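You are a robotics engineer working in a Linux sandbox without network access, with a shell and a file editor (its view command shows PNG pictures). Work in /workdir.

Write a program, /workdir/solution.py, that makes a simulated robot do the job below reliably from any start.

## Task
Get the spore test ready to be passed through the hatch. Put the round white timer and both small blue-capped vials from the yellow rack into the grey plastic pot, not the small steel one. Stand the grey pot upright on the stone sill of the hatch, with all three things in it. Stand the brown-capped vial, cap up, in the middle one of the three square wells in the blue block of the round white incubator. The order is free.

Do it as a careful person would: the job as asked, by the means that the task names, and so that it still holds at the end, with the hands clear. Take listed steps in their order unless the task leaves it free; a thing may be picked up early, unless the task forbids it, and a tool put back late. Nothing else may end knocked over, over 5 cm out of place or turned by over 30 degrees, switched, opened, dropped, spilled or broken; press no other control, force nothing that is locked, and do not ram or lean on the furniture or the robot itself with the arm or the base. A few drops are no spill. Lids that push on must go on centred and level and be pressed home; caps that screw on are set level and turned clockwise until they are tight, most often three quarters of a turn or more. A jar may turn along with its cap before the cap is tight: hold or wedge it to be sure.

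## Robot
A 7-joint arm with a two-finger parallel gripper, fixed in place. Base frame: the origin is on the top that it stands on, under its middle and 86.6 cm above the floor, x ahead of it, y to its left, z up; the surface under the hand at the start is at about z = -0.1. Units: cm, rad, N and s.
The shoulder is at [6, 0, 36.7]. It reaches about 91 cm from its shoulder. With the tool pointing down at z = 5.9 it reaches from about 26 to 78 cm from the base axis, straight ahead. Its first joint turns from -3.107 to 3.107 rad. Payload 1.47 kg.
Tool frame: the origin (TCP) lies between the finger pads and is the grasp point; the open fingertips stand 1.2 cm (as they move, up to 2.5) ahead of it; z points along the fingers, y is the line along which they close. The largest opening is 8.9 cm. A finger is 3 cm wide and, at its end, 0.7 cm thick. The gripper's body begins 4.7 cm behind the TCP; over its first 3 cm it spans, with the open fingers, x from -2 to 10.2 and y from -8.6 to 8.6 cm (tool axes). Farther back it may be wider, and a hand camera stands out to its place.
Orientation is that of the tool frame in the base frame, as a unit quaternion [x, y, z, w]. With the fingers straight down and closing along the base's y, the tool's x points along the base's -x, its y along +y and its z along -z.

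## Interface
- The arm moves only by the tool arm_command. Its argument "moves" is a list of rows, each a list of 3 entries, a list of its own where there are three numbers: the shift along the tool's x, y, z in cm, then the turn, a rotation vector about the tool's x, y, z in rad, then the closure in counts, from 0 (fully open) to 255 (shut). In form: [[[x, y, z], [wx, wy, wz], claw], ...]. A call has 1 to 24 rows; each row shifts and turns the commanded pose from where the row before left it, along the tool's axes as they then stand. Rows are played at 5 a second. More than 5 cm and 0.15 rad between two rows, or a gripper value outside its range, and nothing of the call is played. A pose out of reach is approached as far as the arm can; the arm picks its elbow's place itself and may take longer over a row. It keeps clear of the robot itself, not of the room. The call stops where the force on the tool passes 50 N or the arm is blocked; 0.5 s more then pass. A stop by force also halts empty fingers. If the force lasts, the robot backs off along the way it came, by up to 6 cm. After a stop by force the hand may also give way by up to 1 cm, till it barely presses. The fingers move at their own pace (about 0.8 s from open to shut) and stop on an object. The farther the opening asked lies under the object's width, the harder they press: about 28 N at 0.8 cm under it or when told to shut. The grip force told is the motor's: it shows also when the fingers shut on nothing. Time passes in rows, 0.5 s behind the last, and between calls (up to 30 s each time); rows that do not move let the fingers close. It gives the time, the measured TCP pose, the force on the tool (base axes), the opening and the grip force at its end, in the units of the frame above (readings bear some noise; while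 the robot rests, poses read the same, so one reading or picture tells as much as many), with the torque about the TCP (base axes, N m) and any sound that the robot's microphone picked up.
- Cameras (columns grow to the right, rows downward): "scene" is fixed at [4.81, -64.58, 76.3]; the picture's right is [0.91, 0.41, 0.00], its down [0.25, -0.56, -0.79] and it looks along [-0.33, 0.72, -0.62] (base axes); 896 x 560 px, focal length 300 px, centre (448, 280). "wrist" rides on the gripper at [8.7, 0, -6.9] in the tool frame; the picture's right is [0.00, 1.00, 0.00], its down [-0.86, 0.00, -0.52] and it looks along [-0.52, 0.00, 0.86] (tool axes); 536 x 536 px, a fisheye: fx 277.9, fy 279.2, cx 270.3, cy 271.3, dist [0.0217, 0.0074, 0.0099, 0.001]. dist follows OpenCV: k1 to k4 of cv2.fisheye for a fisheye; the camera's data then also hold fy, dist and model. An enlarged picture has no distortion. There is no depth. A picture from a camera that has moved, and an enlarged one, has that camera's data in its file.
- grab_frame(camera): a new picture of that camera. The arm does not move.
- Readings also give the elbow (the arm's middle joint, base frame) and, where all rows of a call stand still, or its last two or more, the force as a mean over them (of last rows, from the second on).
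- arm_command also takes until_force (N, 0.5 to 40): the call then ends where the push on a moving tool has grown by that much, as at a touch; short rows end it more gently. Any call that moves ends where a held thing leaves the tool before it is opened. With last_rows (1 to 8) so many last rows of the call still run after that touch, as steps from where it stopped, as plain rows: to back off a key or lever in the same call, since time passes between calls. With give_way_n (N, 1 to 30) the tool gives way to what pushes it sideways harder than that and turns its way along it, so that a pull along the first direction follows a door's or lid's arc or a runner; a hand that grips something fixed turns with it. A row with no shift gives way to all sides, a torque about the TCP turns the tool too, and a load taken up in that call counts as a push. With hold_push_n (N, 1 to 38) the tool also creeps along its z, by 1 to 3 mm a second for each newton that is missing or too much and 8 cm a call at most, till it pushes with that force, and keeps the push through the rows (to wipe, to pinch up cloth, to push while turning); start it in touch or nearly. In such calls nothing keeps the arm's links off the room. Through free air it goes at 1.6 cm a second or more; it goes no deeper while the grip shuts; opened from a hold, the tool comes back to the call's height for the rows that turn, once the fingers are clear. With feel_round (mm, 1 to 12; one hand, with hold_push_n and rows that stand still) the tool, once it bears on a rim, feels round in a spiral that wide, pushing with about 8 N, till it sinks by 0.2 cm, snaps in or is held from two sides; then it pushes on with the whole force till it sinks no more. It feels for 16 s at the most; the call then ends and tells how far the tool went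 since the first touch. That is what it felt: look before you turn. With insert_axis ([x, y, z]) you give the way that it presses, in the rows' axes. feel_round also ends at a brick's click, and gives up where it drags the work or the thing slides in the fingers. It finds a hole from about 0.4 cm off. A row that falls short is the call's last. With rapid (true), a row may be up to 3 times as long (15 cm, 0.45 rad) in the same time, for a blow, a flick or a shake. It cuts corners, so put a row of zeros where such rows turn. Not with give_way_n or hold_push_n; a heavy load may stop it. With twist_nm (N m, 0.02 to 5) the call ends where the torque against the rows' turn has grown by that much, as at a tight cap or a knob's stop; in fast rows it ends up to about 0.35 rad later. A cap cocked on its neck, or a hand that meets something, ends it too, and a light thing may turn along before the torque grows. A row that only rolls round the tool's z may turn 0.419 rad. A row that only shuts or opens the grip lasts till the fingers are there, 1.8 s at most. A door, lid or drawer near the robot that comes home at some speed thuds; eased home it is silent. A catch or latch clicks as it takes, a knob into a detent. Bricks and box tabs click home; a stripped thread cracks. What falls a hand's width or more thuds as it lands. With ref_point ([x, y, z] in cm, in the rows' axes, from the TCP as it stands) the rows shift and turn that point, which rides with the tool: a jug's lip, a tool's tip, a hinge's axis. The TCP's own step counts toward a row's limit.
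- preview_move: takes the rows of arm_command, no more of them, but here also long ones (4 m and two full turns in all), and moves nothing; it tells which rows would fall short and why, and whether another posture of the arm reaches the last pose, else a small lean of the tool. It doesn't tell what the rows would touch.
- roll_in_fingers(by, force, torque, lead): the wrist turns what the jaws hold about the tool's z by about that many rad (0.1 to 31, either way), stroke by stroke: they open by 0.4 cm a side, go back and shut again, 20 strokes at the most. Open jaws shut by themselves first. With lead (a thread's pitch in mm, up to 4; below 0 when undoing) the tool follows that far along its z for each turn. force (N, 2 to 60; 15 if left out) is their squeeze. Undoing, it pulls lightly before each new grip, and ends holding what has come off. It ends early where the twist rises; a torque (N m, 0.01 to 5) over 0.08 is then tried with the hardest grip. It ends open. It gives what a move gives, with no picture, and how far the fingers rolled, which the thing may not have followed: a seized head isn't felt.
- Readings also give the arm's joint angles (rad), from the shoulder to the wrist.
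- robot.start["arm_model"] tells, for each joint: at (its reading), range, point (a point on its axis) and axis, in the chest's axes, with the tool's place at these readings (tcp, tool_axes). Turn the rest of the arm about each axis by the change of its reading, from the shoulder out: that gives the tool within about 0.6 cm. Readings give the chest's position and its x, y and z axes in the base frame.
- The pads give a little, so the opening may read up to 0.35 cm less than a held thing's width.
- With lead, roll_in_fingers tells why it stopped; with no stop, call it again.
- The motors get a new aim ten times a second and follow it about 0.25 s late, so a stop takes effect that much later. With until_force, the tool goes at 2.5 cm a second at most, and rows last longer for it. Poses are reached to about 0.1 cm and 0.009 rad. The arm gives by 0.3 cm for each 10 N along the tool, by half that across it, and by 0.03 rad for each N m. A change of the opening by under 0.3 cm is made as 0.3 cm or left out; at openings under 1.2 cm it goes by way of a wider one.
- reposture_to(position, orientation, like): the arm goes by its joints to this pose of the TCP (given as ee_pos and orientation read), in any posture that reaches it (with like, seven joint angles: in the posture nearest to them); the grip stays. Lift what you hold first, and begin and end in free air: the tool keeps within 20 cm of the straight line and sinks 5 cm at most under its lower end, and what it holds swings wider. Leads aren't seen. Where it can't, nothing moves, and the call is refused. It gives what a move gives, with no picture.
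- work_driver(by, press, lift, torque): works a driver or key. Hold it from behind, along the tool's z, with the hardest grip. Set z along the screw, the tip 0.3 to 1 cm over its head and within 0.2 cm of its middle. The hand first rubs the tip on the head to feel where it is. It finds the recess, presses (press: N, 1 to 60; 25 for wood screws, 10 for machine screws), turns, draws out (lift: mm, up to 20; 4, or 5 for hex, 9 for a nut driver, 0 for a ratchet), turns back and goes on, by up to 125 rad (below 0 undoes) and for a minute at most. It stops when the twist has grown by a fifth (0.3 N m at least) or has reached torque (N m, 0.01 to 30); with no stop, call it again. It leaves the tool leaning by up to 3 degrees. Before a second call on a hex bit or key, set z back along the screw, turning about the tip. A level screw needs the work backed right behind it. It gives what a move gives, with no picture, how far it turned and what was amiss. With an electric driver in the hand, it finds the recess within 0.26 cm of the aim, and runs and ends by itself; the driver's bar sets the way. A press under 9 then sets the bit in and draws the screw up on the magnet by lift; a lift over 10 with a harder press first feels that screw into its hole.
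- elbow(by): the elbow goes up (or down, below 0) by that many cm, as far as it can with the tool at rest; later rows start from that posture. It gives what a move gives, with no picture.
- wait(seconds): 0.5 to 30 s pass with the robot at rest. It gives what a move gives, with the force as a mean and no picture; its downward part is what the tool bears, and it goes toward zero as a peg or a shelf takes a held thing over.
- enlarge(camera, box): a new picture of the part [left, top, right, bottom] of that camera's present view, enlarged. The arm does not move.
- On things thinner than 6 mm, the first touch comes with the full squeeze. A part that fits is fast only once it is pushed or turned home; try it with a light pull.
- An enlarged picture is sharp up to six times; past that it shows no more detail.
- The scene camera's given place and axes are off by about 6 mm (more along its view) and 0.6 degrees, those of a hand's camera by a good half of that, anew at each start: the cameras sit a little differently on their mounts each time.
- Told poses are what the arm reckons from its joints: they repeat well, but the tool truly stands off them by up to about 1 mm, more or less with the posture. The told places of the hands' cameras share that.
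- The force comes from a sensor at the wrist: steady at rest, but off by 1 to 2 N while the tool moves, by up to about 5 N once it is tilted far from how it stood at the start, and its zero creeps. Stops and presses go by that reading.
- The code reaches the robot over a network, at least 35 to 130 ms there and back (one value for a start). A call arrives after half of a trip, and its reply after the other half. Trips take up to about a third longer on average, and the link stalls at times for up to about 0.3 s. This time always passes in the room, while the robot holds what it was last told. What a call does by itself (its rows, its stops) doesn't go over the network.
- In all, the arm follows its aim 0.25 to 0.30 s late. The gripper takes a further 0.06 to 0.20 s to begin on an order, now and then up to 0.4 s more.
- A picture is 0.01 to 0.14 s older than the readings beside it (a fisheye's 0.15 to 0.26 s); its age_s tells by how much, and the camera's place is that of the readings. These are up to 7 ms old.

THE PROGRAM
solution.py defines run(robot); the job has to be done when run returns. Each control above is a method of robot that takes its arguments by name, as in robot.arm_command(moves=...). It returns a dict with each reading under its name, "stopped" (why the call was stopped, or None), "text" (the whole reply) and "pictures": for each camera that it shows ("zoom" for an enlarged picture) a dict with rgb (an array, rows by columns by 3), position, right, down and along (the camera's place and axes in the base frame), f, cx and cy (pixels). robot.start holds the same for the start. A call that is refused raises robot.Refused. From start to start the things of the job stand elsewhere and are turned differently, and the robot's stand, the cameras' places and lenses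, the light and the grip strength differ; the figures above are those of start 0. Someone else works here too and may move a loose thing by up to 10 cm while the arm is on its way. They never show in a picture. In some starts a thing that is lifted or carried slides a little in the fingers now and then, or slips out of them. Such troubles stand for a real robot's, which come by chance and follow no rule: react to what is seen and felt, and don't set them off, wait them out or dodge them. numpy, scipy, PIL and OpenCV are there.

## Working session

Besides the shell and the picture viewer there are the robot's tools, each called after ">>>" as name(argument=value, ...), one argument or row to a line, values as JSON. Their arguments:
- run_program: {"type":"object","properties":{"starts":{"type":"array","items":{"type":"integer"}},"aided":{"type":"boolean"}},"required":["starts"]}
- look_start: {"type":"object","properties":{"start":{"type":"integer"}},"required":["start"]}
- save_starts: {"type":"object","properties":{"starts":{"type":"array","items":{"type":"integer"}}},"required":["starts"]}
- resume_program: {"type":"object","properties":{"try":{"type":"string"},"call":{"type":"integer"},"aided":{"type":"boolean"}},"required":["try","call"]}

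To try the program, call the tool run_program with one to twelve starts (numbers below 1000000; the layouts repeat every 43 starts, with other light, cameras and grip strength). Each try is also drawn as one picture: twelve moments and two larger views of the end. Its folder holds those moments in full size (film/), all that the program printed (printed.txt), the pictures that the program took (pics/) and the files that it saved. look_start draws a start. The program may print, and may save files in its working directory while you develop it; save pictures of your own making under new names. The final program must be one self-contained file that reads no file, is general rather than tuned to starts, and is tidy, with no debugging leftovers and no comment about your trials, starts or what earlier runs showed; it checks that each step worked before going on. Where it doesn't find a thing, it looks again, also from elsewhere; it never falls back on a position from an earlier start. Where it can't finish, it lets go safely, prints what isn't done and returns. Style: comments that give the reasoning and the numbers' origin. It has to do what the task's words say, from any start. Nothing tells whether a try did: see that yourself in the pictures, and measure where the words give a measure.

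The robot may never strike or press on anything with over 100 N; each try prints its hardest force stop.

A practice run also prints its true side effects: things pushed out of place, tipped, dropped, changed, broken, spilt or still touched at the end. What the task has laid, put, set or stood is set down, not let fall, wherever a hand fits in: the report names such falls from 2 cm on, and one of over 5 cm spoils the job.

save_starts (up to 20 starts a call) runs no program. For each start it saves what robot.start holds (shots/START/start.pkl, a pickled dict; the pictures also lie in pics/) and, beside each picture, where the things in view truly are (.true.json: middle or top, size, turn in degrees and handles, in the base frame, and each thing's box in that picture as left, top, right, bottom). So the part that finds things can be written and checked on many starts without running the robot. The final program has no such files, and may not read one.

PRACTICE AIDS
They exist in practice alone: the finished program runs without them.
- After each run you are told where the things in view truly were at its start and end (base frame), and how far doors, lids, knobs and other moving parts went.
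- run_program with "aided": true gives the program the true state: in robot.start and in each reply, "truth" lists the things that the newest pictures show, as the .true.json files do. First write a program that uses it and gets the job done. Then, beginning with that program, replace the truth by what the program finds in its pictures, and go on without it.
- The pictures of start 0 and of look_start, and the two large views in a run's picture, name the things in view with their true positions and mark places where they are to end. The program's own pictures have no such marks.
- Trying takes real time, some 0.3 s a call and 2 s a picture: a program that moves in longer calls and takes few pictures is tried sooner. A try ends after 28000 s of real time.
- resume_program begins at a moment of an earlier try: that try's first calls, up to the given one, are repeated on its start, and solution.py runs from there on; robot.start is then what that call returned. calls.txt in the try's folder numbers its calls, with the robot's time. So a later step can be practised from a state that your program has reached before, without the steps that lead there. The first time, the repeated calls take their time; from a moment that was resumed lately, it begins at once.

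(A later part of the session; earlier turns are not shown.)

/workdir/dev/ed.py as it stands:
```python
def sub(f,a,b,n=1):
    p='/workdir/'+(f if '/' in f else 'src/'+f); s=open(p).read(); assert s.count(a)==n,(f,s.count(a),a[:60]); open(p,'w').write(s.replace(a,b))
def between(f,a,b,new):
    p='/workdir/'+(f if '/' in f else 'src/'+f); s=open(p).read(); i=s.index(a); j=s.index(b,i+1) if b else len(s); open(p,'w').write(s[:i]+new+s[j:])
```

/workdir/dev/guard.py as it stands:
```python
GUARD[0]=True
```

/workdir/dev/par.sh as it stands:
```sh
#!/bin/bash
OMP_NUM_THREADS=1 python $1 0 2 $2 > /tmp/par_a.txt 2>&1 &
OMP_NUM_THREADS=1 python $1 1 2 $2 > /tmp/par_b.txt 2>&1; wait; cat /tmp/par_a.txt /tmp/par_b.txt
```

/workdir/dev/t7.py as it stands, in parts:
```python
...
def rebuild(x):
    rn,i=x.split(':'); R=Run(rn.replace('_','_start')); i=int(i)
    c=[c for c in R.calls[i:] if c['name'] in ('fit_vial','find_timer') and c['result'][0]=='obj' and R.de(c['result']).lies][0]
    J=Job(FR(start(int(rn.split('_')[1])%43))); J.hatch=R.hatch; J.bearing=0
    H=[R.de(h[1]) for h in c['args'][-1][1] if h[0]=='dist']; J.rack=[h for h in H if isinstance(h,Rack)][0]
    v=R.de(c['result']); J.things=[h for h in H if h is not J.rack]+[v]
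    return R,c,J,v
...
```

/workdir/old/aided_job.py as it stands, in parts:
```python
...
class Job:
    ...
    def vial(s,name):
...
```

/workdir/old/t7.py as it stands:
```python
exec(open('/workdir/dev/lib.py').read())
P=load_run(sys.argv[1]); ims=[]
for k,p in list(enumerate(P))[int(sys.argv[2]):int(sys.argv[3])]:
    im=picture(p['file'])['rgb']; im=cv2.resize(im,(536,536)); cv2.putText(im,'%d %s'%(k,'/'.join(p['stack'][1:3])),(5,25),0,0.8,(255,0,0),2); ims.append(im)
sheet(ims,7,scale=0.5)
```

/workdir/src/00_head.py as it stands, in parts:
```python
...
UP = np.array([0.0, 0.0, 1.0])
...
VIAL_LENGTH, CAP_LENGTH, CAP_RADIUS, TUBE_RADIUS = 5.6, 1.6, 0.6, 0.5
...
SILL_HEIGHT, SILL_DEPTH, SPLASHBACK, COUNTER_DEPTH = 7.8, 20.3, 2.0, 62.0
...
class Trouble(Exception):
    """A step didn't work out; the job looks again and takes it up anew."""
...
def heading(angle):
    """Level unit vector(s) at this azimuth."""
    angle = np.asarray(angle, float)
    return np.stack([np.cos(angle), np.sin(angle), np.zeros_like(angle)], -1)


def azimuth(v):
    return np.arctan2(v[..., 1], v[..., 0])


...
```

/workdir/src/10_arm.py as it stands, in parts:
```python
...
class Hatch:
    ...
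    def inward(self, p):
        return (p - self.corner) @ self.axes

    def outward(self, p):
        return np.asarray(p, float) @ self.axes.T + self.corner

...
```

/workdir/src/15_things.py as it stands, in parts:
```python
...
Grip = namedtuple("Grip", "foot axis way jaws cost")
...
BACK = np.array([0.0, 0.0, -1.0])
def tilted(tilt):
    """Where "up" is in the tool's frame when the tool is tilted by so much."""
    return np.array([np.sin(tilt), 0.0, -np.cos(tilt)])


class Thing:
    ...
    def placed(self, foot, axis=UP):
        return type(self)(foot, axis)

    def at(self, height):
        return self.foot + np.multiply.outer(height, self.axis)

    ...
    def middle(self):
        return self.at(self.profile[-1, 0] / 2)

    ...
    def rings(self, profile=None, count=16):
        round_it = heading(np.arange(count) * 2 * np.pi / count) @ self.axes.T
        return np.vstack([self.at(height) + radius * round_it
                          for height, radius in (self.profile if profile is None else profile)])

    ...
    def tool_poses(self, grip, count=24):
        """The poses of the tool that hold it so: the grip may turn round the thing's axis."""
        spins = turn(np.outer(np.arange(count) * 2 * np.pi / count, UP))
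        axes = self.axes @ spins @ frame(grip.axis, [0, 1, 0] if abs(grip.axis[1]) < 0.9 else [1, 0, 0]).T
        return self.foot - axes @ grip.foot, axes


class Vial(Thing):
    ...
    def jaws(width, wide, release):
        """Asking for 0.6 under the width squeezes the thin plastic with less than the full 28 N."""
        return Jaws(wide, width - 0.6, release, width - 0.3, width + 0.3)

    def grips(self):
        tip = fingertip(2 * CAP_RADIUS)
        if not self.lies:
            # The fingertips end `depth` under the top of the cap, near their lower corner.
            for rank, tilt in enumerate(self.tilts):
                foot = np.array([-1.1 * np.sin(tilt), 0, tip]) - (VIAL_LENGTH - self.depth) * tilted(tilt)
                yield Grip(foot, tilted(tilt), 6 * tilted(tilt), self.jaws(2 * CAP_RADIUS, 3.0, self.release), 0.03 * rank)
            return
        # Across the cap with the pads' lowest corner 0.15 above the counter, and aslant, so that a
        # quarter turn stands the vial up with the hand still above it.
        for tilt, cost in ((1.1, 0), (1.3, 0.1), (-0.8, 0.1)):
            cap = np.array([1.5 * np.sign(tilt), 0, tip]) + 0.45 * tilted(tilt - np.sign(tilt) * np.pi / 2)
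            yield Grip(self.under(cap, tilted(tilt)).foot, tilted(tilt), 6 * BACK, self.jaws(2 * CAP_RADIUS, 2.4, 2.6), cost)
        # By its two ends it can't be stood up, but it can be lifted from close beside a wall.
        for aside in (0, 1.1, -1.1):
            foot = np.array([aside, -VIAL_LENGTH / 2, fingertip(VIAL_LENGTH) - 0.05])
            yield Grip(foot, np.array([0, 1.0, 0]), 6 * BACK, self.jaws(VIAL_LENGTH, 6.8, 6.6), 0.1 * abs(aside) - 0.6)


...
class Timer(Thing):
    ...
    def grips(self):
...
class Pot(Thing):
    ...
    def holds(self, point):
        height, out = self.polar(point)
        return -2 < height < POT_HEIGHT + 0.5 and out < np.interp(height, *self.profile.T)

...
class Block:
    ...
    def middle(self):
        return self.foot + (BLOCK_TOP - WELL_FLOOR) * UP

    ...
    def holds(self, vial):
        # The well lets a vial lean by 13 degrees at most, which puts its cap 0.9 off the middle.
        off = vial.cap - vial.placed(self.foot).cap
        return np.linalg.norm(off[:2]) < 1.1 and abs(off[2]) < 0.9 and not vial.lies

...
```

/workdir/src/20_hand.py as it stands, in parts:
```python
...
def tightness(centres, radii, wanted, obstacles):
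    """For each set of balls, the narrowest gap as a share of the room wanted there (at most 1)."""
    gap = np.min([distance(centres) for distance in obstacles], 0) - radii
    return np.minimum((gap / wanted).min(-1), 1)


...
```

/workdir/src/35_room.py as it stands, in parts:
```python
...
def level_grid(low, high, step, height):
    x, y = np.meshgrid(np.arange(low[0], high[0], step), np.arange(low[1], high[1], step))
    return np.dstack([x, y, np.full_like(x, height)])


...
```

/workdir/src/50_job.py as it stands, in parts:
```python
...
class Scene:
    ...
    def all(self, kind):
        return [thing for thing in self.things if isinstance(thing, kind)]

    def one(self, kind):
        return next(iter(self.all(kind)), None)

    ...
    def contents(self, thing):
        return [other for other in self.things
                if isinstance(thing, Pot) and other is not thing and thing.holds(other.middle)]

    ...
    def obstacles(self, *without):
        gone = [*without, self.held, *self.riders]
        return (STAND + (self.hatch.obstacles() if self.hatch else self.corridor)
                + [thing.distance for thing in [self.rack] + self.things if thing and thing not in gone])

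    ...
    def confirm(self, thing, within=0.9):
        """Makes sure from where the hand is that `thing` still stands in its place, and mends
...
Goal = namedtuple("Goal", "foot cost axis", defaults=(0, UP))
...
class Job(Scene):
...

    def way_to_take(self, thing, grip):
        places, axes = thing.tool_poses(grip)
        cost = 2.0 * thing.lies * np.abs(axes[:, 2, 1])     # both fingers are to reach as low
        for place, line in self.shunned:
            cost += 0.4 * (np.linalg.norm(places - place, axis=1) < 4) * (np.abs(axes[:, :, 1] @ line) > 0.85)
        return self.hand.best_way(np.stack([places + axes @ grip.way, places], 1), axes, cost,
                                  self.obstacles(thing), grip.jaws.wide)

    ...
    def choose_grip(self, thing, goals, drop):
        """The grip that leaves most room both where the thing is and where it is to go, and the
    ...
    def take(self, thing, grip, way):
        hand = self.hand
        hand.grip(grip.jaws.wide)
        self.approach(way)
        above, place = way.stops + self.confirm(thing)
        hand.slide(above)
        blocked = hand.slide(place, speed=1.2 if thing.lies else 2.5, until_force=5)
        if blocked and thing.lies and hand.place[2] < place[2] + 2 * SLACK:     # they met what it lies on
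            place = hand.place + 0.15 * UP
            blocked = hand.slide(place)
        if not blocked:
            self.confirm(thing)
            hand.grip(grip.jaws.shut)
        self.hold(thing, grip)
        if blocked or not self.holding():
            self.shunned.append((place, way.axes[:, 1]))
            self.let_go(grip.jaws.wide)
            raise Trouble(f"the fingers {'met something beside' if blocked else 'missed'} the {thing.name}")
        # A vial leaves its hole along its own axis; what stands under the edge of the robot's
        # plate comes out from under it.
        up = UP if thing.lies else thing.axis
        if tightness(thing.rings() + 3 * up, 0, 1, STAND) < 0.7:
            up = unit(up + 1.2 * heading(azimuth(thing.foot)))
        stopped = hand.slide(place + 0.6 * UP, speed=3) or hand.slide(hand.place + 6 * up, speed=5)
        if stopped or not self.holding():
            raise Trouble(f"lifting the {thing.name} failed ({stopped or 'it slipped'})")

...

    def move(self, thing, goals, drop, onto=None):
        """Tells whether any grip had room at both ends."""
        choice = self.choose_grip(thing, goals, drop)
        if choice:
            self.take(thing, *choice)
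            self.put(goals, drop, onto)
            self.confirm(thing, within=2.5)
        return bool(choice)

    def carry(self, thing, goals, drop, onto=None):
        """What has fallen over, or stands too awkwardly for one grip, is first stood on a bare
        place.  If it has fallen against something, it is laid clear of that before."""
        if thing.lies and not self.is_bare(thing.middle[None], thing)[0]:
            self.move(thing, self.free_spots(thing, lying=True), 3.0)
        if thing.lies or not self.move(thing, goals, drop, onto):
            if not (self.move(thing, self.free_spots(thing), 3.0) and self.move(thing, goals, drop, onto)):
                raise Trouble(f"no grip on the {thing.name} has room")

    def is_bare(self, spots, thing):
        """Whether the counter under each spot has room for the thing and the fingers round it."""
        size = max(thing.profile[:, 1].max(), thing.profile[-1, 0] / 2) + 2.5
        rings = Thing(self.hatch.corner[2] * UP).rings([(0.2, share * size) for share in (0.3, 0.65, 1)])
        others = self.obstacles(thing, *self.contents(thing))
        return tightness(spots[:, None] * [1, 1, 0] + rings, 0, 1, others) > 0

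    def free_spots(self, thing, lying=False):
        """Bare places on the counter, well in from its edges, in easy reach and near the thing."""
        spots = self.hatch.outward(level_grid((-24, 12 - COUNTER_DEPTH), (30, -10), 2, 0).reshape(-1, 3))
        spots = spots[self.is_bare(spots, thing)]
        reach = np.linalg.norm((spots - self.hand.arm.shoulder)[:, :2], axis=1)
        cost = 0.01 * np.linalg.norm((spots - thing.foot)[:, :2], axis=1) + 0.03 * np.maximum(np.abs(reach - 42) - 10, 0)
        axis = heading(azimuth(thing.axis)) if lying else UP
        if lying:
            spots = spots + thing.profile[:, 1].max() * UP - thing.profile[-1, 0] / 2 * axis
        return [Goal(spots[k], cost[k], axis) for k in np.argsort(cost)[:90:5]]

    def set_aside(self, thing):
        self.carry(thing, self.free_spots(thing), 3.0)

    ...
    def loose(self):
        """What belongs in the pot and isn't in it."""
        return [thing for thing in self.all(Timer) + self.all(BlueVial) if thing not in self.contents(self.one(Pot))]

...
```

View /workdir/dev/m1.png

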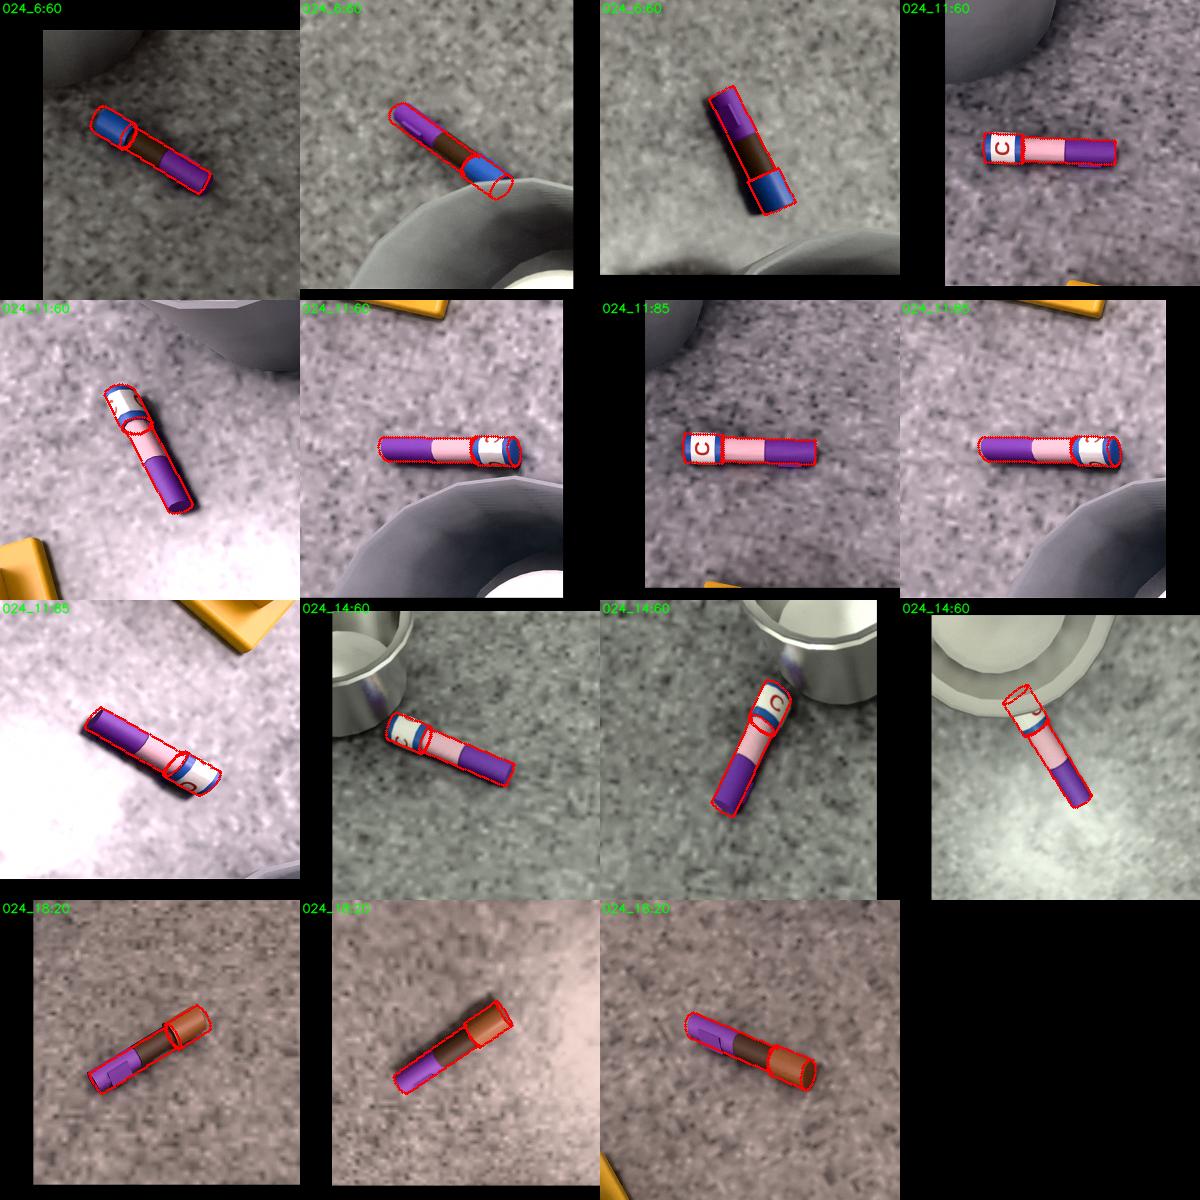

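```bash
cd /workdir && python - <<'E'
exec(open('/workdir/dev/ed.py').read())
between('15_things.py',"        # Across the cap with the pads'","        # By its two ends",'''        # Aslant across the cap, a quarter turn stands the vial up with the hand still above it.
        # Across its purple end it can at least be lifted away from what its cap points at.
        for height, radius, tilts in ((VIAL_LENGTH - CAP_LENGTH / 2, CAP_RADIUS, (1.1, 1.3, -0.8, -1.4)),
                                      (1.0, TUBE_RADIUS, (1.7, -1.7, 2.3, -2.0))):
            for rank, tilt in enumerate(tilts):
                up = tilted(tilt - np.sign(tilt) * np.pi / 2)
                corner = np.array([-1.5 * np.sign(up[0]), 0, tip])      # 0.15 above the counter
                foot = corner + (radius - 0.15) * up - height * tilted(tilt)
                yield Grip(foot, tilted(tilt), 6 * BACK, self.jaws(2 * radius, 2.4, 2.6), 0.05 * rank)
''')
between('50_job.py','    def carry(self','    def is_bare','''    def stand_up(self, thing):
        """Stands a fallen thing on a bare place, and tells whether it could.  If it lies against
        something or too far off for that, it is laid on such a place first."""
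        if self.is_bare(thing.middle[None], thing)[0] and self.move(thing, self.free_spots(thing)):
            return True
        return self.move(thing, self.free_spots(thing, lying=True)) and self.move(thing, self.free_spots(thing))

    def carry(self, thing, goals, drop=3.0, onto=None):
        """What stands too awkwardly for one grip goes by way of a bare place."""
        if thing.lies and not self.stand_up(thing):
            raise Trouble(f"no grip on the fallen {thing.name} has room")
        if not (self.move(thing, goals, drop, onto)
                or self.move(thing, self.free_spots(thing)) and self.move(thing, goals, drop, onto)):
            raise Trouble(f"no grip on the {thing.name} has room")

''')
sub('50_job.py','def move(self, thing, goals, drop, onto=None)','def move(self, thing, goals, drop=3.0, onto=None)')
sub('50_job.py','self.carry(thing, self.free_spots(thing), 3.0)','self.carry(thing, self.free_spots(thing))')
between('50_job.py','''        """Bare places on the counter, well''','''    def set_aside''','''        """Bare places on the counter near the thing, well in from the edges and in easy reach, from
        which the hand can take it again."""
        spots = self.hatch.outward(level_grid((-24, 12 - COUNTER_DEPTH), (30, -10), 2, 0).reshape(-1, 3))
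        spots = spots[self.is_bare(spots, thing)]
        reach = np.linalg.norm((spots - self.hand.arm.shoulder)[:, :2], axis=1)
        cost = 0.01 * np.linalg.norm((spots - thing.foot)[:, :2], axis=1) + 0.03 * np.maximum(np.abs(reach - 42) - 10, 0)
        axis = heading(azimuth(thing.axis)) if lying else UP
        if lying:
            spots = spots + thing.profile[:, 1].max() * UP - thing.profile[-1, 0] / 2 * axis
        goals, grip = [], next(thing.placed(thing.foot, axis).grips())
        for k in np.argsort(cost)[:150:5]:
            way = self.way_to_take(thing, grip, Goal(spots[k], 0, axis))
            if way:
                goals.append(Goal(spots[k], cost[k] + 0.3 * (1 - way.merit), axis))
        return goals

''')
sub('50_job.py','''    def way_to_take(self, thing, grip):
        places, axes = thing.tool_poses(grip)
        cost = 2.0 * thing.lies * np.abs(axes[:, 2, 1])     # both fingers are to reach as low
''','''    def way_to_take(self, thing, grip, goal=None):
        """To the thing where it is, or where it would be if it were put on `goal`."""
        there = thing.placed(goal.foot, goal.axis) if goal else thing
        places, axes = there.tool_poses(grip)
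        cost = 2.0 * there.lies * np.abs(axes[:, 2, 1])     # both fingers are to reach as low
''')
sub('50_job.py','''                                  self.obstacles(thing), grip.jaws.wide)''','''                                  self.obstacles(thing, *self.contents(thing) * bool(goal)), grip.jaws.wide)''')
sub('50_job.py','''        if not blocked:
            self.confirm(thing)
''','''        if not blocked:
            self.confirm(thing, within=1.5)
''')
sub('50_job.py','''        return [thing for thing in self.all(Timer) + self.all(BlueVial) if thing not in self.contents(self.one(Pot))]''','''        things = self.all(Timer) + sorted(self.all(BlueVial), key=lambda vial: vial.lies)
        return [thing for thing in things if thing not in self.contents(self.one(Pot))]''')
E
cat > dev/t8.py <<'E'
__name__='x'; exec(open('/workdir/dev/t7.py').read())
rng=np.random.default_rng(int(sys.argv[1])); kind=globals()[sys.argv[3]]; N=Counter(); t0=time.time()
for x in ['024_6:60','024_11:60','024_14:60','024_18:20'][int(sys.argv[1])::2]:
    R,c,J,v=rebuild(x); base=[t for t in J.things[:-1] if not isinstance(t,(kind,Vial))]; r=kind.profile[:,1].max(); L=kind.profile[-1,0]
    for k in range(30):
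        J.things=list(base); O=J.obstacles(); O=O[:5]+O[6:]
        while True:
            a=heading(rng.uniform(0,7)); p=J.hatch.outward([rng.uniform(-35,30),rng.uniform(-52,-6),r-0.05]); v=kind(p-L/2*a,a)
            if tightness(v.rings(),0,1,O)>0 and not J.one(Pot).holds(p): break
        roll=np.cross(a,UP)*0.1
        for _ in range(rng.integers(0,150)):
            w=kind(v.foot+roll,a)
            if tightness(w.rings([(h,r) for h in np.linspace(0,L,6)]),0,1,O)<0 or J.hatch.inward(w.middle)[1]<-58: break
            v=w
        J.things.append(v); near=int(np.argmin([d(v.rings()).min() for d in O])); nm=type(getattr(O[near],'__self__',near)).__name__; nm=near if nm=='int' else nm
        res='direct' if J.is_bare(v.middle[None],v)[0] and J.choose_grip(v,J.free_spots(v),3.0) else 'aside' if J.choose_grip(v,J.free_spots(v,True),3.0) else 'FAIL'
        N[res]+=1
        if res=='FAIL': print(x,nm,'gap %.1f'%O[near](v.rings()).min(),J.hatch.inward(v.middle),a@J.hatch.axes,'reach %.0f'%np.hypot(v.middle[0]-6,v.middle[1]))
print(N,time.time()-t0)
E
dev/par.sh dev/t8.py BlueVial; dev/par.sh dev/t8.py Timer
```

```text
024_6:60 Pot gap 0.6 [-33.2  -20.7    0.55] [0.98 0.2  0.  ] reach 20
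024_6:60 Pot gap 0.4 [-22.54  -9.15   0.55] [ 0.69 -0.72  0.  ] reach 36
024_6:60 SteelPot gap 0.2 [ 6.09 -9.36  0.55] [0.06 1.   0.  ] reach 60
024_6:60 Block gap 3.0 [33.76 -9.71  0.55] [-0.24  0.97  0.  ] reach 86
024_6:60 1 gap 3.0 [-43.37 -22.72   0.55] [ 0.35 -0.94  0.  ] reach 12
024_6:60 9 gap 17.7 [ 32.79 -53.56   0.55] [0.33 0.94 0.  ] reach 85
024_6:60 5 gap 0.0 [-14.82  -4.03   0.55] [-0.85  0.53  0.  ] reach 45
024_6:60 5 gap 0.0 [-4.17 -3.58  0.55] [-0.94  0.35  0.  ] reach 54
024_14:60 Pot gap 0.2 [-17.42 -11.65   0.55] [-0.75  0.66  0.  ] reach 36
024_14:60 Pot gap 0.0 [-3.25 -7.88  0.55] [ 0.02 -1.    0.  ] reach 50
024_14:60 5 gap 0.2 [26.85 -3.98  0.55] [-0.87 -0.49  0.  ] reach 79
Counter({'aside': 31, 'direct': 18, 'FAIL': 11}) 94.94640445709229
024_11:60 5 gap 0.1 [-2.02 -3.81  0.55] [-0.91  0.42  0.  ] reach 54
024_11:60 Block gap 0.1 [ 25.22 -19.11   0.55] [-0.21  0.98  0.  ] reach 76
024_11:60 SteelPot gap 0.1 [ 12.08 -10.57   0.55] [ 0.48 -0.88  0.  ] reach 65
024_11:60 Pot gap 0.8 [-29.03 -20.66   0.55] [0.96 0.27 0.  ] reach 23
024_18:20 Pot gap 0.1 [-30.68 -27.65   0.55] [-0.94 -0.34  0.  ] reach 20
024_18:20 Block gap 7.4 [ 34.43 -37.51   0.55] [0.51 0.86 0.  ] reach 83
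024_18:20 Block gap 9.1 [ 32.87 -39.5    0.55] [-0.47  0.88  0.  ] reach 82
024_18:20 Pot gap 0.5 [-37.18 -21.02   0.55] [-0.93 -0.37  0.  ] reach 19
024_18:20 9 gap 15.5 [ 35.55 -52.58   0.55] [0.12 0.99 0.  ] reach 86
024_18:20 Timer gap 3.4 [-37.5  -41.19   0.55] [-0.43 -0.9   0.  ] reach 12
024_18:20 5 gap 0.1 [-28.8   -4.55   0.55] [-0.67 -0.75  0.  ] reach 38
024_18:20 Block gap 0.1 [ 27.42 -16.28   0.55] [0.92 0.4  0.  ] reach 79
024_18:20 SteelPot gap 0.1 [12.73 -8.67  0.55] [-0.02 -1.    0.  ] reach 67
Counter({'aside': 28, 'direct': 19, 'FAIL': 13}) 91.81574082374573
024_6:60 5 gap 0.6 [19.97 -6.43  3.05] [-0.73  0.68  0.  ] reach 74
024_14:60 Pot gap 0.1 [-0.25 -7.82  3.05] [ 0.02 -1.    0.  ] reach 53
024_14:60 5 gap 0.1 [28.14 -6.24  3.05] [-0.87 -0.49  0.  ] reach 80
Counter({'aside': 32, 'direct': 25, 'FAIL': 3}) 76.27899599075317
024_11:60 Block gap 4.8 [ 25.9  -34.91   3.05] [0.97 0.24 0.  ] reach 77
024_11:60 Pot gap 0.7 [-29.77 -18.07   3.05] [0.96 0.27 0.  ] reach 23
024_18:20 Pot gap 0.1 [-33.99 -29.11   3.05] [-0.93 -0.37  0.  ] reach 17
024_18:20 9 gap 10.5 [ 38.23 -52.89   3.05] [0.12 0.99 0.  ] reach 88
024_18:20 5 gap 0.1 [-26.71  -6.41   3.05] [-0.67 -0.75  0.  ] reach 37
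024_18:20 5 gap 0.1 [27.21 -5.21  3.05] [-1.   -0.01  0.  ] reach 82
Counter({'direct': 28, 'aside': 26, 'FAIL': 6}) 78.10179662704468
```

```bash
cd /workdir && ls src dev && wc -l src/*.py && cat dev/build.sh && cat dev/inject.py && cat /tmp/f.py
```

```text
dev:
build.sh
cam.py
ed.py
fake.py
guard.py
inject.py
keep.sh
kin.py
layouts.pkl
lib.py
log.py
ls.py
m1.png
m2.png
mont.py
par.sh
src_old
t1.py
t2.py
t2s.py
t3.py
t3s.py
t4.py
t5.py
t6.py
t7.py
t8.py
tab.py
tab2.py
v1.py
v2.py
v3.py
v4.py
x0.pkl

src:
00_head.py
10_arm.py
15_things.py
20_hand.py
30_view.py
35_room.py
38_fit.py
40_find.py
45_round.py
50_job.py
   75 src/00_head.py
  147 src/10_arm.py
  286 src/15_things.py
  165 src/20_hand.py
  146 src/30_view.py
  101 src/35_room.py
  101 src/38_fit.py
  105 src/40_find.py
   59 src/45_round.py
  496 src/50_job.py
 1681 total
#!/bin/bash
cd /workdir
case $1 in
 guard) cat src/*.py dev/log.py dev/guard.py $2 > solution.py;;
 log) cat src/*.py dev/log.py $2 > solution.py;;
 *) cat src/*.py > solution.py;;
esac
python -c "import ast;ast.parse(open('solution.py').read())"; wc -l solution.py

# ---- fault injection (development only): the hand lets go of what it holds at chosen moments
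def install():
    swing0,slide0,init0=Hand.swing,Hand.slide,Job.__init__
    F={}; RNG=[None]
    def init(s,robot):
        init0(s,robot); rng=RNG[0]=np.random.default_rng(int(abs(sum(robot.start['ee_pos']))*1000)+SALT)
        for k,phases in FAULTS.items(): F[k]=str(rng.choice(phases))
        print('faults',F)
    def drop(h,name):
        claw=h.claw; o=h.opening; print('INJECT',name,F.pop(name),'at',h.measured()[0],'call',JOB[0].robot.n)
        z=[[0,0,0],[0,0,0]]; c=int(np.clip((WIDE_OPEN-o-1.6)/WIDE_OPEN,0,1)*255)
        h.reading=h.robot.arm_command(moves=[z+[c],z+[c],z+[c],z+[claw]]); h.place,h.axes=h.measured()
    def swing(h,q,pose=None,splits=3):
        J=JOB[0]
        if J.held and F.get(J.held.name)=='transit' and (pose is not None or RNG[0].random()<0.5):
            swing0(h,h.posture+RNG[0].uniform(0.1,0.95)*(q-h.posture)) if F.update({J.held.name:'transit!'}) is None else 0
            drop(h,J.held.name); raise Trouble('injected')
        if J.held and F.get(J.held.name)=='tip':
            F[J.held.name]='tip!'; a=RNG[0].choice([-1,1])*RNG[0].uniform(0.9,1.2)
            for a in (a,-a):
                ax=h.axes@turn([0,a,0]); w=h.best_way((h.place+1*UP)[None,None],ax[None],np.zeros(1),J.obstacles(),h.opening)
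                if w and h.travel(w,J.obstacles()): break
            drop(h,J.held.name); raise Trouble('injected')
        return swing0(h,q,pose,splits)
    def slide(h,place,axes=None,speed=8.0,**k):
        J=JOB[0]; who=stack()[0]; ph=J.held and F.get(J.held.name)
        if np.linalg.norm(place-h.place)>3 and (ph,who) in (('lift','take'),('down','put')):
            slide0(h,h.place+RNG[0].uniform(*((0.4,1) if ph=='lift' else (0,0.5)))*(place-h.place),None,speed); drop(h,J.held.name); return 'injected'
        return slide0(h,place,axes,speed,**k)
    Hand.swing,Hand.slide,Job.__init__=swing,slide,init
install()
SALT=0; PATIENCE=4; FAULTS={'brown-capped vial':['transit','lift'],'blue-capped vial':['transit','lift']}
```

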